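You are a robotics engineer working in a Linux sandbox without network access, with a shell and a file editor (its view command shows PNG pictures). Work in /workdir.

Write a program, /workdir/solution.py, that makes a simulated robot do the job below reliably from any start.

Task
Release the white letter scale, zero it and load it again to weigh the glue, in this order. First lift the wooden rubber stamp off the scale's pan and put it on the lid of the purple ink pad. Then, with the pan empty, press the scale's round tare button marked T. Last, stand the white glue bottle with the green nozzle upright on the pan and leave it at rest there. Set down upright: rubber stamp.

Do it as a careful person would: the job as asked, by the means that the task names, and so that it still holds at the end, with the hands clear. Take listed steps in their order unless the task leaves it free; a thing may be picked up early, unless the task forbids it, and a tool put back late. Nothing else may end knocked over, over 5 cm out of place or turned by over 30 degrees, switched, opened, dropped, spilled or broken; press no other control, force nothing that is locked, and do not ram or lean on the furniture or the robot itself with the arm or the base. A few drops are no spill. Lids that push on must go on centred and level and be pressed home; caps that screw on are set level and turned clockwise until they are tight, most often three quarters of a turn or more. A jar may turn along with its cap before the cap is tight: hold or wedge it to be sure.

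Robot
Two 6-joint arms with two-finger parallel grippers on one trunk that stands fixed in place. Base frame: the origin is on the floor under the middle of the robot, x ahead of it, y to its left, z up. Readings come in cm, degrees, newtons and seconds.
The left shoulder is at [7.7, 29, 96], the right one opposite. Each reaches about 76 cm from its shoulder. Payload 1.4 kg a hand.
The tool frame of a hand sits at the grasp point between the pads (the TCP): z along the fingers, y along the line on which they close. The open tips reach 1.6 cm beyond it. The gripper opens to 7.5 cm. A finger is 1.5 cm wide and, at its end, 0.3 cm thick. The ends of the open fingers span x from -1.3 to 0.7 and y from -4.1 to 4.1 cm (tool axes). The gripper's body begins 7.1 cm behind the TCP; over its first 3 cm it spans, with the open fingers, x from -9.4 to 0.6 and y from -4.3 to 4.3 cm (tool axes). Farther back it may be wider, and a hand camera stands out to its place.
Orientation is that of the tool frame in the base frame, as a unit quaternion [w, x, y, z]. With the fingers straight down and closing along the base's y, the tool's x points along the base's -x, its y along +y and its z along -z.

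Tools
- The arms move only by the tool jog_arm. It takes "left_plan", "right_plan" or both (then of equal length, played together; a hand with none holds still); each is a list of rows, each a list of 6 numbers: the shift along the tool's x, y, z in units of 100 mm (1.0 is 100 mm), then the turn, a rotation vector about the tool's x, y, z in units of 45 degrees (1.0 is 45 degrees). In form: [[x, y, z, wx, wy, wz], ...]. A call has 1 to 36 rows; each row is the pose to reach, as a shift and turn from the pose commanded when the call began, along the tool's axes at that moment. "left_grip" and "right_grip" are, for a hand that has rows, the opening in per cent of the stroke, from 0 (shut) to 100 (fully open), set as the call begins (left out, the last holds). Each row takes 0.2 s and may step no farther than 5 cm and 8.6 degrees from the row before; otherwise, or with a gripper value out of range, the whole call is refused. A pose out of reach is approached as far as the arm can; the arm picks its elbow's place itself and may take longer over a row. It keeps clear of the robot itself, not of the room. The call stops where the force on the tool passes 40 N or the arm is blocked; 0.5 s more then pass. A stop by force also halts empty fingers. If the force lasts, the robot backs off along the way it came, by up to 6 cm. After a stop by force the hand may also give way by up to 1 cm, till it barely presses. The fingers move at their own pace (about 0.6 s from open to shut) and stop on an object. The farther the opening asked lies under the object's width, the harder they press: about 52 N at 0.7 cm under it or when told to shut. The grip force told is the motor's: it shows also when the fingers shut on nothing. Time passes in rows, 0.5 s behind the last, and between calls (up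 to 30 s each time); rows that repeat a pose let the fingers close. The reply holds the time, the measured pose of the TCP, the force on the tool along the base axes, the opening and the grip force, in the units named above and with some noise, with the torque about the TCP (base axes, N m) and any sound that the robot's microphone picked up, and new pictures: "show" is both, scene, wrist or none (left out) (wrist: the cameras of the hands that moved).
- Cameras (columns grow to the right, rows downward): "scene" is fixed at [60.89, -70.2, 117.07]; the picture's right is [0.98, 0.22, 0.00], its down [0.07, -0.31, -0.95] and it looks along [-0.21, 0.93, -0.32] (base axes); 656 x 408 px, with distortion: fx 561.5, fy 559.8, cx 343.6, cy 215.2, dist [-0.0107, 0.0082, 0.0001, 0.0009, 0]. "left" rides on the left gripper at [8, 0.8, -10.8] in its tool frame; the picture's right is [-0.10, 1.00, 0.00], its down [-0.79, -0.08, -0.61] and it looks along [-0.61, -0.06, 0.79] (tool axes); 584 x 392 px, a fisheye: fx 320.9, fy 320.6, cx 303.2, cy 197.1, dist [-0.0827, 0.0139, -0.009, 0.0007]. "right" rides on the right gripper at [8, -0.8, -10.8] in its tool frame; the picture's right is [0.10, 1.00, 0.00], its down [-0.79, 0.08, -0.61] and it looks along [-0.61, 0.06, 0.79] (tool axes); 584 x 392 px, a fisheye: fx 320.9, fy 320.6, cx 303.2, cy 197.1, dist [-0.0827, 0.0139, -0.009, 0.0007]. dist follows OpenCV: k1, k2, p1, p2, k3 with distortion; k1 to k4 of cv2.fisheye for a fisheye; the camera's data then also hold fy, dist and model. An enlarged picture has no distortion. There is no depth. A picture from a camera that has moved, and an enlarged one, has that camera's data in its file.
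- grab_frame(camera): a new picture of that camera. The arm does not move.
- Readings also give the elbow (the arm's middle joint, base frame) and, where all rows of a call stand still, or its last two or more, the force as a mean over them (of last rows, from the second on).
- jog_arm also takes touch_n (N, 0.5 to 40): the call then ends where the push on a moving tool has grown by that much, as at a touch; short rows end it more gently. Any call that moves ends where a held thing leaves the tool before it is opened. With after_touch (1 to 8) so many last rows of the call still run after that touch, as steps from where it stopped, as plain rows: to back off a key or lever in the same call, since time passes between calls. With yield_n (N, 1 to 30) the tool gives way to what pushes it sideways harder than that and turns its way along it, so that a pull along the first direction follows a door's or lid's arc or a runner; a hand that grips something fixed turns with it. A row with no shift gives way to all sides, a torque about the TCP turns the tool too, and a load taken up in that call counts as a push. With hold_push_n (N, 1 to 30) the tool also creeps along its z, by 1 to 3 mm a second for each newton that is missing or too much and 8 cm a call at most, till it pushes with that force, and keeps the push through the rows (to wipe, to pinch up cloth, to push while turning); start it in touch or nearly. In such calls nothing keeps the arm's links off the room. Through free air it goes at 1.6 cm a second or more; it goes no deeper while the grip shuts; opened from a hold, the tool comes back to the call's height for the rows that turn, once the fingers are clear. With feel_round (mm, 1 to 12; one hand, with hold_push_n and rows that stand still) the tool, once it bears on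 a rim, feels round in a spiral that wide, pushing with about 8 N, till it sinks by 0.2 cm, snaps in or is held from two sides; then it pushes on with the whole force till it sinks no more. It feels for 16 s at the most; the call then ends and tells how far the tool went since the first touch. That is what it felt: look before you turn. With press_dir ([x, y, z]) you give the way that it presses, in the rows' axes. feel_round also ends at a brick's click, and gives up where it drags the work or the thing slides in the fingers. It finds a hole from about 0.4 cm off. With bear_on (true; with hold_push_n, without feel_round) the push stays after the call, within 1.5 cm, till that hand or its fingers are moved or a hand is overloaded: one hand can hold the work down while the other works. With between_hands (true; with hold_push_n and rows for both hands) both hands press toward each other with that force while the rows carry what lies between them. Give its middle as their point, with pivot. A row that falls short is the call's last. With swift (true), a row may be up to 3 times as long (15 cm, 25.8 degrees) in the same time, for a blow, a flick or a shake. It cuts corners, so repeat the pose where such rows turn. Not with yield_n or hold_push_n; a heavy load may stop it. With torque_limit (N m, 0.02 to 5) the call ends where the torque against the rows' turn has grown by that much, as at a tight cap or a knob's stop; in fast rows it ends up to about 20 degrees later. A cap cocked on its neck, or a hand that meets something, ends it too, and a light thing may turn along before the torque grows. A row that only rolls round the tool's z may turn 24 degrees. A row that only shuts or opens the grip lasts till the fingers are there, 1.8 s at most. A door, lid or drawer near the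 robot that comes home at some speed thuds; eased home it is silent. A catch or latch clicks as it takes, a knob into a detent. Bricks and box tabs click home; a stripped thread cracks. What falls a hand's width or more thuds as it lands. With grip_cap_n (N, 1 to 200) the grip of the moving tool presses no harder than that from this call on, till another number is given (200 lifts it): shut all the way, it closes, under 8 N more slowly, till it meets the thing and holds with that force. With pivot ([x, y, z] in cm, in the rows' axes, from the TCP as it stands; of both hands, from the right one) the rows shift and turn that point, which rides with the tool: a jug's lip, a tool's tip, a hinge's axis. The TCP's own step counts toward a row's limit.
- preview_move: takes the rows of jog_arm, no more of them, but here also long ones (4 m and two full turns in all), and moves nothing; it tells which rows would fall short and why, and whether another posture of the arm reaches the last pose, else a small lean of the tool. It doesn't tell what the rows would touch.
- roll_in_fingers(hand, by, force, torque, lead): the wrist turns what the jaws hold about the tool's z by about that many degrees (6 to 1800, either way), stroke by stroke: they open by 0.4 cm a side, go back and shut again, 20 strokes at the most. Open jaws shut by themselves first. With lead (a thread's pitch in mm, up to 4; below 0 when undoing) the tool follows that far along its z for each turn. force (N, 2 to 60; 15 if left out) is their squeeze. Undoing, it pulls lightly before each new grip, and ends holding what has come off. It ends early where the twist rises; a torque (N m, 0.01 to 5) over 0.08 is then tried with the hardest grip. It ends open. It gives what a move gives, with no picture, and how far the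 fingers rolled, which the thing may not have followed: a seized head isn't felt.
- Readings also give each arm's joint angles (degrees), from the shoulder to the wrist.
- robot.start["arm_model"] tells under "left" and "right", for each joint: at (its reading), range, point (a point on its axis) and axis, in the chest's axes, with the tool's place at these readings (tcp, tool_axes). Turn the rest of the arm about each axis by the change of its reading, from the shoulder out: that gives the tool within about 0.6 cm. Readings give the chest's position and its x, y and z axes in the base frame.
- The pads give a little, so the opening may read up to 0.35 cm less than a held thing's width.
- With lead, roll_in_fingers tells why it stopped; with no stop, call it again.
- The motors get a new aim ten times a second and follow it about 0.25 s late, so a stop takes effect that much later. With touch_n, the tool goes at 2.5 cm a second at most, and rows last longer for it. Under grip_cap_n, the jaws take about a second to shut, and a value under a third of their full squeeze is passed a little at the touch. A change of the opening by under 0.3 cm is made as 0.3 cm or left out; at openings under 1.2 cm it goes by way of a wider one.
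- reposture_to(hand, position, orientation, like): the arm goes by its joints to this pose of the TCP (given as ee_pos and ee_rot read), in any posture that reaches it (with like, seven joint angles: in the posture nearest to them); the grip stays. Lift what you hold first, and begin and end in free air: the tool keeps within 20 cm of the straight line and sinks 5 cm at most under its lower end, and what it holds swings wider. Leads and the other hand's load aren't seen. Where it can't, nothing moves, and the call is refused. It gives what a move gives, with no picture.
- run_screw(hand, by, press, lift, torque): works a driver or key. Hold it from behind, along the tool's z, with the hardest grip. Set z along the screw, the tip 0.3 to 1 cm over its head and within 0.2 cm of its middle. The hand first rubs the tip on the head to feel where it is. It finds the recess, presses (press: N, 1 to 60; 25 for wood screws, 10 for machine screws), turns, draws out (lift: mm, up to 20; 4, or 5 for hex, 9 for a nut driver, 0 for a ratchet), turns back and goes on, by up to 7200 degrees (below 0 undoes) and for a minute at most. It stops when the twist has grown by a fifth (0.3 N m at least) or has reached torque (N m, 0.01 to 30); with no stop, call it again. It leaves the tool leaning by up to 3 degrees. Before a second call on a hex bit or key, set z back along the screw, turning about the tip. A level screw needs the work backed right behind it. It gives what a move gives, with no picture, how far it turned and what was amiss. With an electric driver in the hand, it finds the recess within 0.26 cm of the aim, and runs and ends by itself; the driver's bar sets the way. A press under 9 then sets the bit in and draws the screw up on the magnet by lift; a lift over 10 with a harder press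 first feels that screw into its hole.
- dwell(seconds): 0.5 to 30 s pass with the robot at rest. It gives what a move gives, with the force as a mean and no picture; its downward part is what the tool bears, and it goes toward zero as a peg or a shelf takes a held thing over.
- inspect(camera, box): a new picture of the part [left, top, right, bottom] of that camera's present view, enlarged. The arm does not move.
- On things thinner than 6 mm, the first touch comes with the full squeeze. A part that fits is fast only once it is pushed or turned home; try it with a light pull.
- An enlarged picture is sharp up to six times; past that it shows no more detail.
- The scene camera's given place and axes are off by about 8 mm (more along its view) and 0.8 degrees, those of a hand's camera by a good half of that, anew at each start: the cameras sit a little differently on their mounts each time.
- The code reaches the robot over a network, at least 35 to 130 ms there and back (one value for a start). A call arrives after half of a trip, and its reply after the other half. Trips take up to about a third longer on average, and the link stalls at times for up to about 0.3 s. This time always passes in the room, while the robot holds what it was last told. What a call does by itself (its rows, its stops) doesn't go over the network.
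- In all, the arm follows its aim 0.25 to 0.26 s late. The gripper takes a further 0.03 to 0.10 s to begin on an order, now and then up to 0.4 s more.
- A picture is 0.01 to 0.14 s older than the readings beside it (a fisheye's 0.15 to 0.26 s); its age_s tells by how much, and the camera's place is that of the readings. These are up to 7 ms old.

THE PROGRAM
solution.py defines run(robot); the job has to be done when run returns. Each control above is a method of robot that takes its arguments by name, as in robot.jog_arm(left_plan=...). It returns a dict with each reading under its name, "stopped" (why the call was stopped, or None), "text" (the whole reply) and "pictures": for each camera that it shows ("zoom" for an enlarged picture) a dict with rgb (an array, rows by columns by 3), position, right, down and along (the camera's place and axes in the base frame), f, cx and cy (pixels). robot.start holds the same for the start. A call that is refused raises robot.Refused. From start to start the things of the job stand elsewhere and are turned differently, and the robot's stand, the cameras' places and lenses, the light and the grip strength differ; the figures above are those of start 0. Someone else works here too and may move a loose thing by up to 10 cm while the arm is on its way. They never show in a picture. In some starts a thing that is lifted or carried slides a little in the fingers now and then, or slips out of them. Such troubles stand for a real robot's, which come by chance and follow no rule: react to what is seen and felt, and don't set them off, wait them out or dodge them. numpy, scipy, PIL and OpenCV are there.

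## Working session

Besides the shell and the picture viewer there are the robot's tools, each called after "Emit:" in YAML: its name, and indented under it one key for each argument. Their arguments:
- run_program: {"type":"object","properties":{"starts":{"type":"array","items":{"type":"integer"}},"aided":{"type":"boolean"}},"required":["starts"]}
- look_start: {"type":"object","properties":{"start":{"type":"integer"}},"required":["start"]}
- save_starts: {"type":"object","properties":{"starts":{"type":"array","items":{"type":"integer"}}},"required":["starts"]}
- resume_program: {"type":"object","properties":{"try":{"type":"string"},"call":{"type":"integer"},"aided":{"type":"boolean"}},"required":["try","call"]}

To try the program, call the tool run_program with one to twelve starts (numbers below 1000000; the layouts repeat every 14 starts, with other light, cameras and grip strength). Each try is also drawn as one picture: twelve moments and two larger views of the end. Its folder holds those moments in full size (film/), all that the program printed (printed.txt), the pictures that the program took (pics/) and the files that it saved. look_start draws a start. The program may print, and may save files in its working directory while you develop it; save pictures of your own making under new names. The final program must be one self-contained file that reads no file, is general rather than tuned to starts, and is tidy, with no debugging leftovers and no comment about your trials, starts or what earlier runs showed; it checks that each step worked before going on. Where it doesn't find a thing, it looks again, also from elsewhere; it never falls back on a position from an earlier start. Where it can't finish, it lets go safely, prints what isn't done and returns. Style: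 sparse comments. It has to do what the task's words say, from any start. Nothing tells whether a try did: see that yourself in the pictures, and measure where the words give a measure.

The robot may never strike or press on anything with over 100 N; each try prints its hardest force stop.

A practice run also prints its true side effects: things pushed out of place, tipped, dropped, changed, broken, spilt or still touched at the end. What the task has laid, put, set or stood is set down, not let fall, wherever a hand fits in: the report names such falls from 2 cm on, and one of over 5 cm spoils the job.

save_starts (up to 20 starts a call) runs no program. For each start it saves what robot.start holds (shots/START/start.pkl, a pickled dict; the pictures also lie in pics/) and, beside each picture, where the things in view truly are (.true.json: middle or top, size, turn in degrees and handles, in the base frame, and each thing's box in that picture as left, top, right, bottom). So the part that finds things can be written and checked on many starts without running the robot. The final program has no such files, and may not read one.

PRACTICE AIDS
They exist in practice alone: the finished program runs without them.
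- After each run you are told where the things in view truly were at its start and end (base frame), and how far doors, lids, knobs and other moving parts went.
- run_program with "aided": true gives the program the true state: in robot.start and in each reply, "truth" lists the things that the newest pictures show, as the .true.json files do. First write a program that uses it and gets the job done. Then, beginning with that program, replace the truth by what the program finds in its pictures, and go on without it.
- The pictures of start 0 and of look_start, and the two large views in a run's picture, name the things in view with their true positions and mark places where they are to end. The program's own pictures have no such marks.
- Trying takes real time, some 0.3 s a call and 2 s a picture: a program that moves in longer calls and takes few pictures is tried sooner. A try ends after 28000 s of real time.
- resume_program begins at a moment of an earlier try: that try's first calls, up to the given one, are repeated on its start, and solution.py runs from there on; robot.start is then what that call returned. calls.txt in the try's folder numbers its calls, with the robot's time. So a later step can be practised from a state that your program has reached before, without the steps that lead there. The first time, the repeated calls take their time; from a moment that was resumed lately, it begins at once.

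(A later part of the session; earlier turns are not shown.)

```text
truly, at the start (base frame, cm): rubber stamp middle [60.5, -1.7, 79.2], turned -90.0 degrees; ink pad middle [59.2, 14.9, 76.6], turned 42.0 degrees; letter scale tare button middle [49.4, -14.9, 77.9], slid to -0.0 (shut 0.0, open 0.2); glue bottle middle [64.8, 5.3, 84.2], turned -143.0 degrees; letter scale pan top [52.9, -3.7, 77.8], turned -45.0 degrees; letter scale middle [51.6, -4.9, 76.9], turned -45.0 degrees; left table drawer middle [29.5, 25.2, 66.4], slid to 0.0 (shut 0.0, open 31.0); ink pad lid middle [59.1, 15.0, 77.4], turned to -0.0 degrees (shut 0.0, open 125.0); glue nozzle middle [64.8, 5.3, 93.5], turned to 0.0 degrees (shut 0.0, open 180.0); long thin paper wedge middle [62.0, 29.5, 76.0], its own corners [[57.3, 28.0, 76.0], [57.9, 26.7, 76.0], [66.7, 31.5, 76.0], [66.3, 31.7, 76.0]], 100% lying open; letter middle [36.0, 50.2, 76.0], its own corners [[25.3, 45.5, 76.0], [33.3, 38.8, 76.0], [46.8, 54.9, 76.0], [38.8, 61.6, 76.0]], 100% lying open; long wide paper wedge middle [62.5, 30.9, 76.0], its own corners [[57.1, 30.0, 76.1], [57.2, 28.1, 76.0], [67.7, 32.6, 76.1], [57.1, 30.0, 76.1]], 100% lying open; paper scrap middle [62.7, 33.4, 76.0], its own corners [[61.9, 33.1, 76.0], [62.0, 31.9, 76.0], [63.4, 34.1, 76.0], [63.4, 34.2, 76.0]], 100% lying open; paper strip middle [61.5, 35.5, 76.0], its own corners [[58.9, 35.3, 76.0], [63.7, 34.3, 76.0], [64.1, 36.0, 76.0], [59.2, 36.5, 76.0]], 100% lying open; paper strip middle [63.4, 32.9, 76.0], its own corners [[61.4, 30.9, 76.0], [61.4, 30.9, 76.0], [65.1, 34.6, 76.0], [63.4, 33.9, 76.0]], 100% lying open; paper scrap middle [64.2, 32.1, 76.0], its own corners [[63.5, 31.9, 76.0], [63.5, 31.9, 76.0], [64.8, 31.9, 76.0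], [64.0, 32.7, 76.0]], 100% lying open
truly, at the end (base frame, cm): rubber stamp middle [59.9, 14.9, 78.9], turned -158.0 degrees; ink pad middle [59.2, 14.9, 76.6], turned 42.0 degrees; letter scale tare button middle [49.4, -14.9, 77.9], slid to -0.0 (shut 0.0, open 0.2); glue bottle middle [54.1, -4.4, 86.0], turned -143.0 degrees; letter scale pan top [52.9, -3.7, 77.8], turned -45.0 degrees; letter middle [36.0, 50.2, 76.0], its own corners [[25.3, 45.5, 76.0], [33.3, 38.8, 76.0], [46.8, 54.9, 76.0], [38.8, 61.6, 76.0]], 100% lying open; left table drawer middle [29.5, 25.2, 66.4], slid to 0.0 (shut 0.0, open 31.0); glue nozzle middle [54.1, -4.4, 95.3], turned to 0.0 degrees (shut 0.0, open 180.0); chrysanthemum spray middle [55.9, 38.3, 78.2], turned -45.0 degrees; letter scale middle [51.6, -4.9, 76.9], turned -45.0 degrees; long wide paper wedge middle [62.5, 30.9, 76.0], its own corners [[57.1, 30.0, 76.1], [57.2, 28.1, 76.0], [67.7, 32.6, 76.1], [57.1, 30.0, 76.1]], 100% lying open; long thin paper wedge middle [62.0, 29.5, 76.0], its own corners [[57.3, 28.0, 76.0], [57.9, 26.7, 76.0], [66.7, 31.5, 76.0], [66.3, 31.7, 76.0]], 100% lying open; paper strip middle [61.5, 35.5, 76.0], its own corners [[58.9, 35.3, 76.0], [63.7, 34.3, 76.0], [64.1, 36.0, 76.0], [59.2, 36.5, 76.0]], 100% lying open; paper scrap middle [62.7, 33.4, 76.0], its own corners [[61.9, 33.1, 76.0], [62.0, 31.9, 76.0], [63.4, 34.1, 76.0], [63.4, 34.2, 76.0]], 100% lying open; ink pad lid middle [59.1, 15.0, 77.4], turned to -0.0 degrees (shut 0.0, open 125.0); paper strip middle [63.4, 32.9, 76.0], its own corners [[61.4, 30.9, 76.0], [61.4, 30.9, 76.0], [65.1, 34.6, 76.0], [63.4, 33.9, 76.0]], 100% lying open
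truly, parts that move: letter scale tare button slides from 0 (shut) to 2 (open) mm: -0 at the start, -0 to 2 on the way, -0 at the end; left table drawer slides from 0 (shut) to 310 (open) mm: 0 at the start, 0 to 0 on the way, 0 at the end; ink pad lid turns from 0 (shut) to 125 (open) degrees: -0 at the start, -0 to -0 on the way, -0 at the end; glue nozzle turns from 0 (shut) to 180 (open) degrees: 0 at the start, 0 to 0 on the way, 0 at the end; right table drawer slides from 0 (shut) to 310 (open) mm: 0 at the start, 0 to 0 on the way, 0 at the end
Done.

start 1004: the program ran to its end; ended at 134 s after 134 calls; force stops 0; side effects: none; picture: runs/018_start1004/film.png
truly, at the start (base frame, cm): rubber stamp middle [62.4, -3.0, 79.2], turned 34.0 degrees; ink pad middle [61.9, 21.8, 76.6], turned -48.0 degrees; letter scale tare button middle [53.0, -11.4, 77.9], slid to -0.0 (shut 0.0, open 0.2); glue bottle middle [69.8, 9.7, 84.2], turned -75.0 degrees; letter scale pan top [56.4, -0.1, 77.8], turned -45.0 degrees; letter scale middle [55.2, -1.4, 76.9], turned -45.0 degrees; left table drawer middle [33.0, 28.8, 66.4], slid to 0.0 (shut 0.0, open 31.0); ink pad lid middle [62.1, 21.9, 77.4], turned to -0.0 degrees (shut 0.0, open 125.0); glue nozzle middle [69.8, 9.7, 93.5], turned to 0.0 degrees (shut 0.0, open 180.0)
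truly, at the end (base frame, cm): rubber stamp middle [62.1, 21.8, 78.9], turned 49.0 degrees; ink pad middle [61.8, 21.7, 76.6], turned -47.0 degrees; letter scale tare button middle [53.0, -11.4, 77.9], slid to -0.0 (shut 0.0, open 0.2); glue bottle middle [57.6, -0.2, 86.0], turned -68.0 degrees; letter scale pan top [56.4, -0.1, 77.8], turned -45.0 degrees; letter middle [39.6, 53.8, 76.0], its own corners [[28.8, 49.1, 76.0], [36.9, 42.3, 76.0], [50.3, 58.4, 76.0], [42.3, 65.2, 76.0]], 100% lying open; left table drawer middle [33.0, 28.8, 66.4], slid to 0.0 (shut 0.0, open 31.0); ink pad lid middle [61.9, 21.8, 77.4], turned to -0.0 degrees (shut 0.0, open 125.0); glue nozzle middle [57.6, -0.2, 95.3], turned to 0.0 degrees (shut 0.0, open 180.0); long wide paper wedge middle [66.0, 34.4, 76.0], its own corners [[60.7, 33.5, 76.1], [60.7, 31.6, 76.0], [71.3, 36.2, 76.1], [60.7, 33.5, 76.1]], 100% lying open; chrysanthemum spray middle [59.4, 41.9, 78.2], turned -45.0 degrees; long thin paper wedge middle [65.6, 33.0, 76.0], its own corners [[60.8, 31.5, 76.0], [61.5, 30.3, 76.0], [70.2, 35.0, 76.0], [69.8, 35.2, 76.0]], 100% lying open; paper strip middle [65.0, 39.1, 76.0], its own corners [[62.4, 38.8, 76.0], [67.2, 37.9, 76.0], [67.7, 39.5, 76.0], [62.8, 40.1, 76.0]], 100% lying open; paper scrap middle [66.2, 36.9, 76.0], its own corners [[65.4, 36.7, 76.0], [65.5, 35.4, 76.0], [66.9, 37.7, 76.0], [66.9, 37.8, 76.0]], 100% lying open
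truly, parts that move: letter scale tare button slides from 0 (shut) to 2 (open) mm: -0 at the start, -0 to 2 on the way, -0 at the end; left table drawer slides from 0 (shut) to 310 (open) mm: 0 at the start, 0 to 0 on the way, 0 at the end; ink pad lid turns from 0 (shut) to 125 (open) degrees: -0 at the start, -0 to -0 on the way, -0 at the end; glue nozzle turns from 0 (shut) to 180 (open) degrees: 0 at the start, 0 to 0 on the way, 0 at the end; right table drawer slides from 0 (shut) to 310 (open) mm: 0 at the start, 0 to 0 on the way, 0 at the end
Done.

start 1005: the program ran to its end; ended at 128 s after 123 calls; force stops 0; side effects: none; picture: runs/018_start1005/film.png
truly, at the start (base frame, cm): rubber stamp middle [47.4, 5.4, 79.2], turned 126.0 degrees; ink pad middle [56.5, 21.0, 76.6], turned -42.0 degrees; letter scale tare button middle [45.9, -11.4, 77.9], slid to -0.0 (shut 0.0, open 0.2); glue bottle middle [63.6, 10.7, 84.2], turned 30.0 degrees; letter scale pan top [49.4, -0.1, 77.8], turned -45.0 degrees; ink pad lid middle [56.6, 21.1, 77.4], turned to -0.0 degrees (shut 0.0, open 125.0); glue nozzle middle [63.6, 10.7, 93.5], turned to 0.0 degrees (shut 0.0, open 180.0); left table drawer middle [25.9, 28.8, 66.4], slid to 0.0 (shut 0.0, open 31.0); letter scale middle [48.1, -1.4, 76.9], turned -45.0 degrees; long thin paper wedge middle [58.5, 33.0, 76.0], its own corners [[53.8, 31.5, 76.0], [54.4, 30.2, 76.0], [63.2, 35.0, 76.0], [62.7, 35.2, 76.0]], 100% lying open; long wide paper wedge middle [58.9, 34.4, 76.0], its own corners [[53.6, 33.5, 76.1], [53.7, 31.6, 76.0], [64.2, 36.2, 76.1], [53.6, 33.5, 76.1]], 100% lying open; paper scrap middle [59.1, 36.9, 76.0], its own corners [[58.4, 36.7, 76.0], [58.4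, 35.4, 76.0], [59.9, 37.7, 76.0], [59.9, 37.8, 76.0]], 100% lying open; paper strip middle [58.0, 39.0, 76.0], its own corners [[55.4, 38.8, 76.0], [60.2, 37.8, 76.0], [60.6, 39.5, 76.0], [55.7, 40.1, 76.0]], 100% lying open; paper strip middle [59.9, 36.5, 76.0], its own corners [[57.8, 34.4, 76.0], [57.8, 34.4, 76.0], [61.5, 38.1, 76.0], [59.9, 37.4, 76.0]], 100% lying open; letter middle [32.5, 53.7, 76.0], its own corners [[21.8, 49.1, 76.0], [29.8, 42.3, 76.0], [43.3, 58.4, 76.0], [35.3, 65.2, 76.0]], 100% lying open; chrysanthemum spray middle [52.4, 41.8, 78.2], turned -45.0 degrees
truly, at the end (base frame, cm): rubber stamp middle [57.1, 20.9, 78.9], turned 141.0 degrees; ink pad middle [56.5, 21.0, 76.6], turned -42.0 degrees; letter scale tare button middle [45.9, -11.4, 77.9], slid to -0.0 (shut 0.0, open 0.2); glue bottle middle [49.9, 0.9, 86.0], turned 32.0 degrees; letter scale pan top [49.4, -0.1, 77.8], turned -45.0 degrees; letter middle [32.5, 53.7, 76.0], its own corners [[21.8, 49.1, 76.0], [29.8, 42.3, 76.0], [43.3, 58.4, 76.0], [35.3, 65.2, 76.0]], 100% lying open; left table drawer middle [25.9, 28.8, 66.4], slid to 0.0 (shut 0.0, open 31.0); glue nozzle middle [49.9, 0.9, 95.3], turned to 0.0 degrees (shut 0.0, open 180.0); ink pad lid middle [56.6, 21.1, 77.4], turned to -0.0 degrees (shut 0.0, open 125.0); long wide paper wedge middle [58.9, 34.4, 76.0], its own corners [[53.6, 33.5, 76.1], [53.7, 31.6, 76.0], [64.2, 36.2, 76.1], [53.6, 33.5, 76.1]], 100% lying open; long thin paper wedge middle [58.5, 33.0, 76.0], its own corners [[53.8, 31.5, 76.0], [54.4, 30.2, 76.0], [63.2, 35.0, 76.0], [62.7, 35.2, 76.0]], 100% lying open; chrysanthemum spray middle [52.4, 41.8, 78.2], turned -45.0 degrees; paper strip middle [58.0, 39.0, 76.0], its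 own corners [[55.4, 38.8, 76.0], [60.2, 37.8, 76.0], [60.6, 39.5, 76.0], [55.7, 40.1, 76.0]], 100% lying open; paper scrap middle [59.1, 36.9, 76.0], its own corners [[58.4, 36.7, 76.0], [58.4, 35.4, 76.0], [59.9, 37.7, 76.0], [59.9, 37.8, 76.0]], 100% lying open; paper strip middle [59.9, 36.5, 76.0], its own corners [[57.8, 34.4, 76.0], [57.8, 34.4, 76.0], [61.5, 38.1, 76.0], [59.9, 37.4, 76.0]], 100% lying open; paper scrap middle [60.7, 35.6, 76.0], its own corners [[60.0, 35.4, 76.0], [60.0, 35.4, 76.0], [61.2, 35.4, 76.0], [60.4, 36.2, 76.0]], 100% lying open
truly, parts that move: letter scale tare button slides from 0 (shut) to 2 (open) mm: -0 at the start, -0 to 2 on the way, -0 at the end; ink pad lid turns from 0 (shut) to 125 (open) degrees: -0 at the start, -0 to -0 on the way, -0 at the end; glue nozzle turns from 0 (shut) to 180 (open) degrees: 0 at the start, 0 to 0 on the way, 0 at the end; left table drawer slides from 0 (shut) to 310 (open) mm: 0 at the start, 0 to 0 on the way, 0 at the end; right table drawer slides from 0 (shut) to 310 (open) mm: 0 at the start, 0 to 0 on the way, 0 at the end
Done.

start 1006: the program ran to its end; ended at 138 s after 130 calls; force stops 0; side effects: none; picture: runs/018_start1006/film.png
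truly, at the start (base frame, cm): rubber stamp middle [59.1, -4.1, 79.2], turned -132.0 degrees; ink pad middle [60.8, 15.8, 76.6], turned -46.0 degrees; letter scale tare button middle [49.4, -14.9, 77.9], slid to -0.0 (shut 0.0, open 0.2); glue bottle middle [67.9, 2.8, 84.2], turned 39.0 degrees; letter scale pan top [52.9, -3.7, 77.8], turned -45.0 degrees; letter scale middle [51.6, -4.9, 76.9], turned -45.0 degrees; left table drawer middle [29.5, 25.2, 66.4], slid to 0.0 (shut 0.0, open 31.0); ink pad lid middle [60.9, 16.0, 77.4], turned to -0.0 degrees (shut 0.0, open 125.0); glue nozzle middle [67.9, 2.8, 93.5], turned to 0.0 degrees (shut 0.0, open 180.0); long thin paper wedge middle [62.1, 29.4, 76.0], its own corners [[57.3, 28.0, 76.0], [57.9, 26.7, 76.0], [66.7, 31.4, 76.0], [66.3, 31.7, 76.0]], 100% lying open; long wide paper wedge middle [62.5, 30.8, 76.0], its own corners [[57.1, 30.0, 76.1], [57.2, 28.1, 76.0], [67.8, 32.6, 76.1], [57.1, 30.0, 76.1]], 100% lying open; letter middle [36.1, 50.2, 76.0], its own corners [[25.3, 45.5, 76.0], [33.3, 38.8, 76.0], [46.8, 54.9, 76.0], [38.8, 61.6, 76.0]], 100% lying open
truly, at the end (base frame, cm): rubber stamp middle [61.3, 15.7, 78.9], turned -137.0 degrees; ink pad middle [60.8, 15.8, 76.6], turned -46.0 degrees; letter scale tare button middle [49.4, -14.9, 77.9], slid to -0.0 (shut 0.0, open 0.2); glue bottle middle [53.6, -3.0, 86.0], turned 40.0 degrees; letter scale pan top [52.9, -3.7, 77.8], turned -45.0 degrees; letter middle [36.1, 50.2, 76.0], its own corners [[25.3, 45.5, 76.0], [33.3, 38.8, 76.0], [46.8, 54.9, 76.0], [38.8, 61.6, 76.0]], 100% lying open; left table drawer middle [29.5, 25.2, 66.4], slid to 0.0 (shut 0.0, open 31.0); glue nozzle middle [53.6, -3.0, 95.3], turned to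 0.0 degrees (shut 0.0, open 180.0); chrysanthemum spray middle [55.9, 38.3, 78.2], turned -45.0 degrees; long wide paper wedge middle [62.5, 30.8, 76.0], its own corners [[57.1, 30.0, 76.1], [57.2, 28.1, 76.0], [67.8, 32.6, 76.1], [57.1, 30.0, 76.1]], 100% lying open; long thin paper wedge middle [62.1, 29.4, 76.0], its own corners [[57.3, 28.0, 76.0], [57.9, 26.7, 76.0], [66.7, 31.4, 76.0], [66.3, 31.7, 76.0]], 100% lying open; paper strip middle [61.5, 35.5, 76.0], its own corners [[58.9, 35.3, 76.0], [63.7, 34.3, 76.0], [64.1, 36.0, 76.0], [59.2, 36.5, 76.0]], 100% lying open; letter scale middle [51.6, -4.9, 76.9], turned -45.0 degrees; paper scrap middle [62.7, 33.3, 76.0], its own corners [[61.9, 33.1, 76.0], [62.0, 31.9, 76.0], [63.4, 34.1, 76.0], [63.4, 34.2, 76.0]], 100% lying open; paper strip middle [63.4, 32.9, 76.0], its own corners [[61.4, 30.9, 76.0], [61.4, 30.9, 76.0], [65.1, 34.5, 76.0], [63.4, 33.8, 76.0]], 100% lying open; ink pad lid middle [60.9, 15.9, 77.4], turned to -0.0 degrees (shut 0.0, open 125.0)
truly, parts that move: letter scale tare button slides from 0 (shut) to 2 (open) mm: -0 at the start, -0 to 2 on the way, -0 at the end; left table drawer slides from 0 (shut) to 310 (open) mm: 0 at the start, 0 to 0 on the way, 0 at the end; ink pad lid turns from 0 (shut) to 125 (open) degrees: -0 at the start, -0 to -0 on the way, -0 at the end; glue nozzle turns from 0 (shut) to 180 (open) degrees: 0 at the start, 0 to 0 on the way, 0 at the end; right table drawer slides from 0 (shut) to 310 (open) mm: 0 at the start, 0 to 0 on the way, 0 at the end
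Done.

start 1007: the program ran to its end; ended at 141 s after 133 calls; force stops 0; side effects: none; picture: runs/018_start1007/film.png
truly, at the start (base frame, cm): rubber stamp middle [60.0, 6.8, 79.2], turned -19.0 degrees; ink pad middle [62.9, 17.9, 76.6], turned -77.0 degrees; letter scale tare button middle [49.4, -7.8, 77.9], slid to -0.0 (shut 0.0, open 0.2); glue bottle middle [71.9, 5.2, 84.2], turned -55.0 degrees; letter scale pan top [52.9, 3.4, 77.8], turned -45.0 degrees; letter scale middle [51.6, 2.1, 76.9], turned -45.0 degrees; left table drawer middle [29.4, 32.3, 66.4], slid to 0.0 (shut 0.0, open 31.0); ink pad lid middle [63.0, 18.0, 77.4], turned to -0.0 degrees (shut 0.0, open 125.0); glue nozzle middle [71.9, 5.2, 93.5], turned to 0.0 degrees (shut 0.0, open 180.0); long thin paper wedge middle [62.0, 36.5, 76.0], its own corners [[57.3, 35.1, 76.0], [57.9, 33.8, 76.0], [66.7, 38.5, 76.0], [66.3, 38.8, 76.0]], 100% lying open; long wide paper wedge middle [62.5, 37.9, 76.0], its own corners [[57.1, 37.1, 76.1], [57.2, 35.2, 76.0], [67.7, 39.7, 76.1], [57.1, 37.1, 76.1]], 100% lying open
truly, at the end (base frame, cm): rubber stamp middle [63.2, 18.0, 78.9], turned -27.0 degrees; ink pad middle [62.9, 17.9, 76.6], turned -77.0 degrees; letter scale tare button middle [49.4, -7.8, 77.9], slid to -0.0 (shut 0.0, open 0.2); glue bottle middle [53.8, 3.1, 86.0], turned -42.0 degrees; letter scale pan top [52.9, 3.4, 77.8], turned -45.0 degrees; left table drawer middle [29.4, 32.3, 66.4], slid to 0.0 (shut 0.0, open 31.0); letter middle [36.0, 57.3, 76.0], its own corners [[25.3, 52.6, 76.0], [33.3, 45.9, 76.0], [46.8, 62.0, 76.0], [38.8, 68.7, 76.0]], 100% lying open; glue nozzle middle [53.8, 3.1, 95.3], turned to 0.0 degrees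 (shut 0.0, open 180.0); long wide paper wedge middle [62.5, 37.9, 76.0], its own corners [[57.1, 37.1, 76.1], [57.2, 35.2, 76.0], [67.7, 39.7, 76.1], [57.1, 37.1, 76.1]], 100% lying open; long thin paper wedge middle [62.0, 36.5, 76.0], its own corners [[57.3, 35.1, 76.0], [57.9, 33.8, 76.0], [66.7, 38.5, 76.0], [66.3, 38.8, 76.0]], 100% lying open; paper strip middle [61.5, 42.6, 76.0], its own corners [[58.9, 42.4, 76.0], [63.7, 41.4, 76.0], [64.1, 43.1, 76.0], [59.2, 43.6, 76.0]], 100% lying open
truly, parts that move: letter scale tare button slides from 0 (shut) to 2 (open) mm: -0 at the start, -0 to 2 on the way, -0 at the end; left table drawer slides from 0 (shut) to 310 (open) mm: 0 at the start, 0 to 0 on the way, 0 at the end; ink pad lid turns from 0 (shut) to 125 (open) degrees: -0 at the start, -0 to -0 on the way, -0 at the end; glue nozzle turns from 0 (shut) to 180 (open) degrees: 0 at the start, 0 to 0 on the way, 0 at the end; right table drawer slides from 0 (shut) to 310 (open) mm: 0 at the start, 0 to 0 on the way, 0 at the end
Done.

start 1008: the program ran to its end; ended at 134 s after 128 calls; force stops 0; side effects: none; picture: runs/018_start1008/film.png
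truly, at the start (base frame, cm): rubber stamp middle [57.0, -1.3, 79.2], turned 25.0 degrees; ink pad middle [61.6, 14.1, 76.6], turned -47.0 degrees; letter scale tare button middle [45.9, -11.4, 77.9], slid to -0.0 (shut 0.0, open 0.2); glue bottle middle [68.1, -2.4, 84.2], turned 27.0 degrees; letter scale pan top [49.4, -0.1, 77.8], turned -45.0 degrees; letter scale middle [48.1, -1.4, 76.9], turned -45.0 degrees; left table drawer middle [25.9, 28.8, 66.4], slid to 0.0 (shut 0.0, open 31.0); ink pad lid middle [61.7, 14.2, 77.4], turned to -0.0 degrees (shut 0.0, open 125.0); glue nozzle middle [68.1, -2.4, 93.5], turned to 0.0 degrees (shut 0.0, open 180.0); long thin paper wedge middle [58.5, 33.0, 76.0], its own corners [[53.8, 31.5, 76.0], [54.4, 30.3, 76.0], [63.1, 35.0, 76.0], [62.7, 35.2, 76.0]], 100% lying open; long wide paper wedge middle [58.9, 34.4, 76.0], its own corners [[53.6, 33.5, 76.1], [53.7, 31.6, 76.0], [64.2, 36.2, 76.1], [53.6, 33.5, 76.1]], 100% lying open; paper scrap middle [59.1, 36.9, 76.0], its own corners [[58.4, 36.7, 76.0], [58.4, 35.4, 76.0], [59.9, 37.7, 76.0], [59.9, 37.8, 76.0]], 100% lying open; paper strip middle [59.9, 36.5, 76.0], its own corners [[57.8, 34.5, 76.0], [57.8, 34.5, 76.0], [61.5, 38.1, 76.0], [59.9, 37.4, 76.0]], 100% lying open; paper strip middle [58.0, 39.1, 76.0], its own corners [[55.4, 38.8, 76.0], [60.2, 37.9, 76.0], [60.6, 39.5, 76.0], [55.7, 40.1, 76.0]], 100% lying open
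truly, at the end (base frame, cm): rubber stamp middle [61.7, 14.0, 78.9], turned 14.0 degrees; ink pad middle [61.6, 14.1, 76.6], turned -47.0 degrees; letter scale tare button middle [45.9, -11.4, 77.9], slid to -0.0 (shut 0.0, open 0.2); glue bottle middle [50.1, 0.2, 86.0], turned 23.0 degrees; letter scale pan top [49.4, -0.1, 77.8], turned -45.0 degrees; letter middle [32.5, 53.8, 76.0], its own corners [[21.7, 49.1, 76.0], [29.8, 42.3, 76.0], [43.3, 58.4, 76.0], [35.2, 65.2, 76.0]], 100% lying open; left table drawer middle [25.9, 28.8, 66.4], slid to 0.0 (shut 0.0, open 31.0); glue nozzle middle [50.1, 0.2, 95.3], turned to 0.0 degrees (shut 0.0, open 180.0); long wide paper wedge middle [58.9, 34.4, 76.0], its own corners [[53.6, 33.5, 76.1], [53.7, 31.6, 76.0], [64.2, 36.2, 76.1], [53.6, 33.5, 76.1]], 100% lying open; long thin paper wedge middle [58.5, 33.0, 76.0], its own corners [[53.8, 31.5, 76.0], [54.4, 30.3, 76.0], [63.1, 35.0, 76.0], [62.7, 35.2, 76.0]], 100% lying open; chrysanthemum spray middle [52.3, 41.9, 78.2], turned -45.0 degrees; paper strip middle [58.0, 39.1, 76.0], its own corners [[55.4, 38.8, 76.0], [60.2, 37.9, 76.0], [60.6, 39.5, 76.0], [55.7, 40.1, 76.0]], 100% lying open; paper scrap middle [59.1, 36.9, 76.0], its own corners [[58.4, 36.7, 76.0], [58.4, 35.4, 76.0], [59.9, 37.7, 76.0], [59.9, 37.8, 76.0]], 100% lying open; paper strip middle [59.9, 36.5, 76.0], its own corners [[57.8, 34.5, 76.0], [57.8, 34.5, 76.0], [61.5, 38.1, 76.0], [59.9, 37.4, 76.0]], 100% lying open; chrysanthemum spray middle [55.8, 41.3, 78.0], turned -45.0 degrees; short paper wedge middle [62.7, 39.4, 76.0], its own corners [[60.5, 39.1, 76.0], [60.4, 37.4, 76.1], [65.0, 40.6, 76.1], [60.5, 39.1, 76.0]], 100% lying open
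truly, parts that move: letter scale tare button slides from 0 (shut) to 2 (open) mm: -0 at the start, -0 to 2 on the way, -0 at the end; left table drawer slides from 0 (shut) to 310 (open) mm: 0 at the start, 0 to 0 on the way, 0 at the end; ink pad lid turns from 0 (shut) to 125 (open) degrees: -0 at the start, -0 to -0 on the way, -0 at the end; glue nozzle turns from 0 (shut) to 180 (open) degrees: 0 at the start, 0 to 0 on the way, 0 at the end; right table drawer slides from 0 (shut) to 310 (open) mm: 0 at the start, 0 to 0 on the way, 0 at the end
Setback: the stamp has moved.
Done.

start 1009: the program ran to its end; ended at 119 s after 119 calls; force stops 0; side effects: none; picture: runs/018_start1009/film.png
truly, at the start (base frame, cm): rubber stamp middle [53.5, 12.3, 79.2], turned 50.0 degrees; ink pad middle [57.4, 22.5, 76.6], turned -36.0 degrees; letter scale tare button middle [49.4, -7.8, 77.9], slid to -0.0 (shut 0.0, open 0.2); glue bottle middle [72.1, -0.3, 84.2], turned 105.0 degrees; letter scale pan top [52.9, 3.4, 77.8], turned -45.0 degrees; letter middle [36.1, 57.3, 76.0], its own corners [[25.3, 52.6, 76.0], [33.3, 45.9, 76.0], [46.8, 61.9, 76.0], [38.8, 68.7, 76.0]], 100% lying open; letter scale middle [51.6, 2.1, 76.9], turned -45.0 degrees; left table drawer middle [29.5, 32.3, 66.4], slid to 0.0 (shut 0.0, open 31.0); glass vase middle [36.1, 82.7, 85.0], turned -45.0 degrees; chrysanthemum spray middle [55.9, 45.4, 78.2], turned -45.0 degrees; paper strip middle [61.5, 42.6, 76.0], its own corners [[58.9, 42.3, 76.0], [63.7, 41.4, 76.0], [64.1, 43.0, 76.0], [59.2, 43.6, 76.0]], 100% lying open; long wide paper wedge middle [62.5, 37.9, 76.0], its own corners [[57.1, 37.0, 76.1], [57.2, 35.1, 76.0], [67.8, 39.7,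 76.1], [57.1, 37.0, 76.1]], 100% lying open; chrysanthemum spray middle [59.3, 44.9, 78.0], turned -45.0 degrees; long thin paper wedge middle [62.1, 36.5, 76.0], its own corners [[57.3, 35.0, 76.0], [57.9, 33.8, 76.0], [66.7, 38.5, 76.0], [66.3, 38.7, 76.0]], 100% lying open
truly, at the end (base frame, cm): rubber stamp middle [58.0, 22.6, 78.9], turned 53.0 degrees; ink pad middle [57.4, 22.5, 76.6], turned -36.0 degrees; letter scale tare button middle [49.4, -7.8, 77.9], slid to -0.0 (shut 0.0, open 0.2); glue bottle middle [53.7, 3.9, 86.0], turned 101.0 degrees; letter scale pan top [52.9, 3.4, 77.8], turned -45.0 degrees; left table drawer middle [29.5, 32.3, 66.4], slid to 0.0 (shut 0.0, open 31.0); letter middle [36.1, 57.3, 76.0], its own corners [[25.3, 52.6, 76.0], [33.3, 45.9, 76.0], [46.8, 61.9, 76.0], [38.8, 68.7, 76.0]], 100% lying open; glue nozzle middle [53.7, 3.9, 95.3], turned to 0.0 degrees (shut 0.0, open 180.0); ink pad lid middle [57.5, 22.6, 77.4], turned to -0.0 degrees (shut 0.0, open 125.0); long wide paper wedge middle [62.5, 37.9, 76.0], its own corners [[57.1, 37.0, 76.1], [57.2, 35.1, 76.0], [67.8, 39.7, 76.1], [57.1, 37.0, 76.1]], 100% lying open; long thin paper wedge middle [62.1, 36.5, 76.0], its own corners [[57.3, 35.0, 76.0], [57.9, 33.8, 76.0], [66.7, 38.5, 76.0], [66.3, 38.7, 76.0]], 100% lying open; paper strip middle [61.5, 42.6, 76.0], its own corners [[58.9, 42.3, 76.0], [63.7, 41.4, 76.0], [64.1, 43.0, 76.0], [59.2, 43.6, 76.0]], 100% lying open; paper scrap middle [62.7, 40.4, 76.0], its own corners [[61.9, 40.2, 76.0], [62.0, 39.0, 76.0], [63.4, 41.2, 76.0], [63.4, 41.3, 76.0]], 100% lying open; chrysanthemum spray middle [55.9, 45.4, 78.2], turned -45.0 degrees; paper strip middle [63.4, 40.0, 76.0], its own corners [[61.4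, 38.0, 76.0], [61.4, 38.0, 76.0], [65.1, 41.6, 76.0], [63.4, 40.9, 76.0]], 100% lying open; paper scrap middle [64.3, 39.1, 76.0], its own corners [[63.6, 38.9, 76.0], [63.6, 38.9, 76.0], [64.8, 38.9, 76.0], [64.0, 39.7, 76.0]], 100% lying open
truly, parts that move: letter scale tare button slides from 0 (shut) to 2 (open) mm: -0 at the start, -0 to 2 on the way, -0 at the end; left table drawer slides from 0 (shut) to 310 (open) mm: 0 at the start, 0 to 0 on the way, 0 at the end; ink pad lid turns from 0 (shut) to 125 (open) degrees: -0 at the start, -0 to -0 on the way, -0 at the end; glue nozzle turns from 0 (shut) to 180 (open) degrees: 0 at the start, 0 to 0 on the way, 0 at the end; right table drawer slides from 0 (shut) to 310 (open) mm: 0 at the start, 0 to 0 on the way, 0 at the end
Done.

start 1010: the program ran to its end; ended at 129 s after 128 calls; force stops 0; side effects: none; picture: runs/018_start1010/film.png
truly, at the start (base frame, cm): rubber stamp middle [58.5, 1.9, 79.2], turned 134.0 degrees; ink pad middle [59.0, 16.4, 76.6], turned -61.0 degrees; letter scale tare button middle [49.4, -14.9, 77.9], slid to -0.0 (shut 0.0, open 0.2); glue bottle middle [70.7, -4.6, 84.2], turned 69.0 degrees; letter scale pan top [52.9, -3.7, 77.8], turned -45.0 degrees; letter scale middle [51.6, -4.9, 76.9], turned -45.0 degrees; left table drawer middle [29.5, 25.2, 66.4], slid to 0.0 (shut 0.0, open 31.0); ink pad lid middle [59.2, 16.4, 77.4], turned to -0.0 degrees (shut 0.0, open 125.0); long thin paper wedge middle [62.0, 29.5, 76.0], its own corners [[57.3, 28.0, 76.0], [57.9, 26.7, 76.0], [66.7, 31.5, 76.0], [66.3, 31.7, 76.0]], 100% lying open; long wide paper wedge middle [62.5, 30.9, 76.0], its own corners [[57.1, 30.0, 76.1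], [57.2, 28.1, 76.0], [67.7, 32.6, 76.1], [57.1, 30.0, 76.1]], 100% lying open; glue nozzle middle [70.7, -4.6, 93.5], turned to 0.0 degrees (shut 0.0, open 180.0); paper strip middle [63.4, 32.9, 76.0], its own corners [[61.4, 30.9, 76.0], [61.4, 30.9, 76.0], [65.1, 34.6, 76.0], [63.4, 33.9, 76.0]], 100% lying open; paper strip middle [61.5, 35.5, 76.0], its own corners [[58.9, 35.3, 76.0], [63.7, 34.3, 76.0], [64.1, 36.0, 76.0], [59.2, 36.5, 76.0]], 100% lying open; letter middle [36.0, 50.2, 76.0], its own corners [[25.3, 45.5, 76.0], [33.3, 38.8, 76.0], [46.8, 54.9, 76.0], [38.8, 61.6, 76.0]], 100% lying open
truly, at the end (base frame, cm): rubber stamp middle [59.4, 16.4, 78.9], turned 137.0 degrees; ink pad middle [59.0, 16.4, 76.6], turned -61.0 degrees; letter scale tare button middle [49.4, -14.9, 77.9], slid to -0.0 (shut 0.0, open 0.2); glue bottle middle [53.9, -2.9, 86.0], turned 60.0 degrees; letter scale pan top [52.9, -3.7, 77.8], turned -45.0 degrees; letter middle [36.0, 50.2, 76.0], its own corners [[25.3, 45.5, 76.0], [33.3, 38.8, 76.0], [46.8, 54.9, 76.0], [38.8, 61.6, 76.0]], 100% lying open; left table drawer middle [29.5, 25.2, 66.4], slid to 0.0 (shut 0.0, open 31.0); glue nozzle middle [53.9, -2.9, 95.3], turned to 0.0 degrees (shut 0.0, open 180.0); long wide paper wedge middle [62.5, 30.9, 76.0], its own corners [[57.1, 30.0, 76.1], [57.2, 28.1, 76.0], [67.7, 32.6, 76.1], [57.1, 30.0, 76.1]], 100% lying open; chrysanthemum spray middle [55.9, 38.3, 78.2], turned -45.0 degrees; ink pad lid middle [59.2, 16.4, 77.4], turned to -0.0 degrees (shut 0.0, open 125.0); long thin paper wedge middle [62.0, 29.5, 76.0], its own corners [[57.3, 28.0, 76.0], [57.9, 26.7, 76.0], [66.7, 31.5, 76.0], [66.3, 31.7, 76.0]], 100% lying open; paper strip middle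 [61.5, 35.5, 76.0], its own corners [[58.9, 35.3, 76.0], [63.7, 34.3, 76.0], [64.1, 36.0, 76.0], [59.2, 36.5, 76.0]], 100% lying open; paper scrap middle [62.7, 33.4, 76.0], its own corners [[61.9, 33.1, 76.0], [62.0, 31.9, 76.0], [63.4, 34.1, 76.0], [63.4, 34.2, 76.0]], 100% lying open; paper strip middle [63.4, 32.9, 76.0], its own corners [[61.4, 30.9, 76.0], [61.4, 30.9, 76.0], [65.1, 34.6, 76.0], [63.4, 33.9, 76.0]], 100% lying open; letter scale middle [51.6, -4.9, 76.9], turned -45.0 degrees
truly, parts that move: letter scale tare button slides from 0 (shut) to 2 (open) mm: -0 at the start, -0 to 2 on the way, -0 at the end; left table drawer slides from 0 (shut) to 310 (open) mm: 0 at the start, 0 to 0 on the way, 0 at the end; ink pad lid turns from 0 (shut) to 125 (open) degrees: -0 at the start, -0 to -0 on the way, -0 at the end; glue nozzle turns from 0 (shut) to 180 (open) degrees: 0 at the start, 0 to 0 on the way, 0 at the end; right table drawer slides from 0 (shut) to 310 (open) mm: 0 at the start, 0 to 0 on the way, 0 at the end
Done.

start 1011: the program ran to its end; ended at 158 s after 140 calls; force stops 0; side effects: none; picture: runs/018_start1011/film.png
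truly, at the start (base frame, cm): rubber stamp middle [53.0, -4.6, 79.2], turned 133.0 degrees; ink pad middle [41.6, 22.9, 76.6], turned -39.0 degrees; letter scale tare button middle [45.9, -11.4, 77.9], slid to -0.0 (shut 0.0, open 0.2); glue bottle middle [62.6, 5.9, 84.2], turned 153.0 degrees; letter scale pan top [49.4, -0.1, 77.8], turned -45.0 degrees; ink pad lid middle [41.7, 23.0, 77.4], turned to -0.0 degrees (shut 0.0, open 125.0); letter scale middle [48.1, -1.4, 76.9], turned -45.0 degrees; left table drawer middle [25.9, 28.8, 66.4], slid to 0.0 (shut 0.0, open 31.0); glue nozzle middle [62.7, 5.9, 93.5], turned to 0.0 degrees (shut 0.0, open 180.0); long thin paper wedge middle [58.5, 33.0, 76.0], its own corners [[53.8, 31.5, 76.0], [54.4, 30.2, 76.0], [63.2, 35.0, 76.0], [62.7, 35.2, 76.0]], 100% lying open; long wide paper wedge middle [58.9, 34.4, 76.0], its own corners [[53.6, 33.5, 76.1], [53.7, 31.6, 76.0], [64.2, 36.2, 76.1], [53.6, 33.5, 76.1]], 100% lying open; paper strip middle [58.0, 39.0, 76.0], its own corners [[55.4, 38.8, 76.0], [60.2, 37.8, 76.0], [60.6, 39.5, 76.0], [55.7, 40.1, 76.0]], 100% lying open; letter middle [32.5, 53.7, 76.0], its own corners [[21.8, 49.1, 76.0], [29.8, 42.3, 76.0], [43.3, 58.4, 76.0], [35.3, 65.2, 76.0]], 100% lying open
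truly, at the end (base frame, cm): rubber stamp middle [42.5, 22.6, 78.9], turned 143.0 degrees; ink pad middle [41.5, 22.7, 76.6], turned -39.0 degrees; letter scale tare button middle [45.9, -11.4, 77.9], slid to -0.0 (shut 0.0, open 0.2); glue bottle middle [49.8, 0.2, 86.0], turned 156.0 degrees; letter scale pan top [49.4, -0.1, 77.8], turned -45.0 degrees; ink pad lid middle [41.6, 22.9, 77.4], turned to -0.0 degrees (shut 0.0, open 125.0); left table drawer middle [25.9, 28.8, 66.4], slid to 0.0 (shut 0.0, open 31.0); letter middle [32.5, 53.7, 76.0], its own corners [[21.8, 49.1, 76.0], [29.8, 42.3, 76.0], [43.3, 58.4, 76.0], [35.3, 65.2, 76.0]], 100% lying open; glue nozzle middle [49.8, 0.2, 95.3], turned to 0.0 degrees (shut 0.0, open 180.0); long wide paper wedge middle [58.9, 34.4, 76.0], its own corners [[53.6, 33.5, 76.1], [53.7, 31.6, 76.0], [64.2, 36.2, 76.1], [53.6, 33.5, 76.1]], 100% lying open; long thin paper wedge middle [58.5, 33.0, 76.0], its own corners [[53.8, 31.5, 76.0], [54.4, 30.2, 76.0], [63.2, 35.0, 76.0], [62.7, 35.2, 76.0]], 100% lying open; paper strip middle [58.0, 39.0, 76.0], its own corners [[55.4, 38.8, 76.0], [60.2, 37.8, 76.0], [60.6, 39.5, 76.0], [55.7, 40.1, 76.0]], 100% lying open; chrysanthemum spray middle [52.4, 41.8, 78.2], turned -45.0 degrees; paper strip middle [59.9, 36.5, 76.0], its own corners [[57.8, 34.4, 76.0], [57.8, 34.4, 76.0], [61.5, 38.1, 76.0], [59.9, 37.4, 76.0]], 100% lying open; chrysanthemum spray middle [55.8, 41.3, 78.0], turned -45.0 degrees
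truly, parts that move: letter scale tare button slides from 0 (shut) to 2 (open) mm: -0 at the start, -0 to 2 on the way, -0 at the end; ink pad lid turns from 0 (shut) to 125 (open) degrees: -0 at the start, -0 to -0 on the way, -0 at the end; left table drawer slides from 0 (shut) to 310 (open) mm: 0 at the start, 0 to 0 on the way, 0 at the end; glue nozzle turns from 0 (shut) to 180 (open) degrees: 0 at the start, 0 to 0 on the way, 0 at the end; right table drawer slides from 0 (shut) to 310 (open) mm: 0 at the start, 0 to 0 on the way, 0 at the end
Done.
```

View /workdir/runs/018_start1000/film.png

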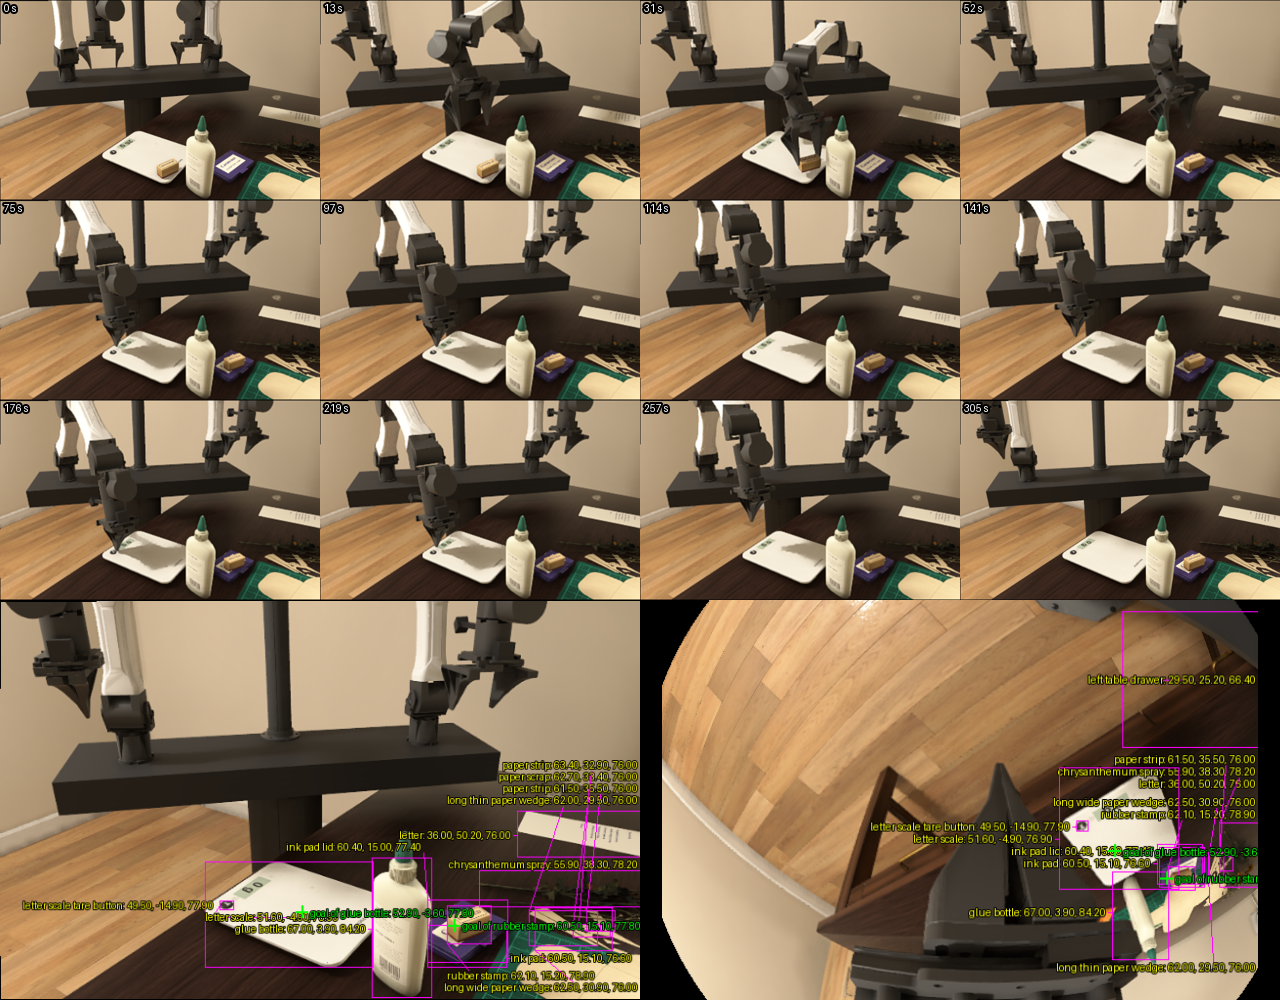

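```bash
cd /workdir; cp solution.py dev/final_018.py; ls runs/018_start1000/pics | tr '\n' ' ' | cut -c1-1500; echo; sed -n 50,100p runs/018_start1000/calls.txt | cut -c1-130
```

```text
000_left.json 000_left.png 000_right.json 000_right.png 000_scene.json 000_scene.png 001_scene.json 001_scene.png 002_scene.json 002_scene.png 007_left.json 007_left.png 009_left.json 009_left.png 010_zoom.json 010_zoom.png 014_left.json 014_left.png 017_left.json 017_left.png 019_left.json 019_left.png 022_left.json 022_left.png 031_left.json 031_left.png 033_left.json 033_left.png 035_left.json 035_left.png 038_left.json 038_left.png 040_left.json 040_left.png 042_left.json 042_left.png 045_left.json 045_left.png 047_left.json 047_left.png 048_scene.json 048_scene.png 060_left.json 060_left.png 065_right.json 065_right.png 067_right.json 067_right.png 068_zoom.json 068_zoom.png 070_right.json 070_right.png 071_zoom.json 071_zoom.png 074_right.json 074_right.png 075_zoom.json 075_zoom.png 077_right.json 077_right.png 078_zoom.json 078_zoom.png 081_right.json 081_right.png 085_right.json 085_right.png 088_right.json 088_right.png 107_right.json 107_right.png 110_right.json 110_right.png 114_right.json 114_right.png 133_right.json 133_right.png 136_right.json 136_right.png 139_right.json 139_right.png 158_right.json 158_right.png 161_right.json 161_right.png 165_right.json 165_right.png 185_right.json 185_right.png 188_right.json 188_right.png 192_right.json 192_right.png 213_right.json 213_right.png 216_right.json 216_right.png 219_right.json 219_right.png 239_right.json 239_right.png 242_right.json 242_right.png 245_right.json 245_right.png 262_right.json 262_right.png 265_r

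50 49.8 s jog_arm
51 52.0 s jog_arm
52 52.3 s grab_frame
53 55.6 s jog_arm
54 56.8 s jog_arm
55 59.4 s jog_arm
56 59.8 s grab_frame
57 60.8 s jog_arm
58 61.3 s grab_frame
59 61.4 s inspect
60 62.6 s jog_arm
61 63.0 s grab_frame
62 63.1 s inspect
63 64.5 s jog_arm
64 64.8 s grab_frame
65 64.9 s inspect
66 66.2 s jog_arm
67 66.6 s grab_frame
68 66.7 s inspect
69 68.0 s jog_arm
70 69.2 s jog_arm
71 69.5 s grab_frame
72 71.1 s jog_arm
73 71.9 s jog_arm
74 72.2 s grab_frame
75 73.5 s jog_arm
76 74.3 s jog_arm
77 74.7 s grab_frame
78 76.3 s jog_arm
79 77.3 s jog_arm
80 78.3 s jog_arm
81 79.3 s jog_arm
82 80.3 s jog_arm
83 81.5 s jog_arm
84 82.8 s jog_arm
85 84.0 s jog_arm
86 85.2 s jog_arm
87 86.3 s jog_arm
88 87.5 s jog_arm
89 90.2 s jog_arm
90 91.0 s jog_arm
91 91.8 s jog_arm
92 92.2 s grab_frame
93 93.8 s jog_arm
94 94.5 s jog_arm
95 94.9 s grab_frame
96 96.3 s jog_arm
97 97.1 s jog_arm
98 97.5 s grab_frame
99 98.5 s jog_arm
100 99.5 s jog_arm
```

```bash
cd /workdir; python - <<'E'
from PIL import Image
d='runs/018_start1000/pics/'
ims=[Image.open(d+n+'.png').convert('RGB') for n in ['010_zoom','068_zoom','071_zoom','078_zoom','067_right','088_right']]
print([i.size for i in ims])
W=Image.new('RGB',(1400,750))
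for k,i in enumerate(ims[:4]): W.paste(i.resize((350,350)),(350*k,0))
W.paste(ims[4],(0,355));W.paste(ims[5],(600,355))
W.save('dev/a.png')
E
cat runs/018_start1000/pics/068_zoom.json; cat runs/018_start1000/pics/067_right.json
```

```text
[(584, 584), (584, 584), (584, 584), (584, 584), (584, 392), (584, 392)]
{"position": [34.14, -16.55, 98.62], "right": [-0.6343, 0.7728, -0.023], "down": [0.4659, 0.4058, 0.7864], "along": [0.617, 0.4881, -0.6173], "f": 896.6, "cx": 289.0, "cy": 423.4, "age_s": 0.173}{"position": [34.14, -16.55, 98.62], "right": [-0.6344, 0.7728, -0.023], "down": [0.4659, 0.4058, 0.7864], "along": [0.617, 0.4881, -0.6174], "f": 320.9, "cx": 303.2, "cy": 197.1, "fy": 320.6, "dist": [-0.0827, 0.0139, -0.009, 0.0007], "model": "fisheye", "age_s": 0.173}
```

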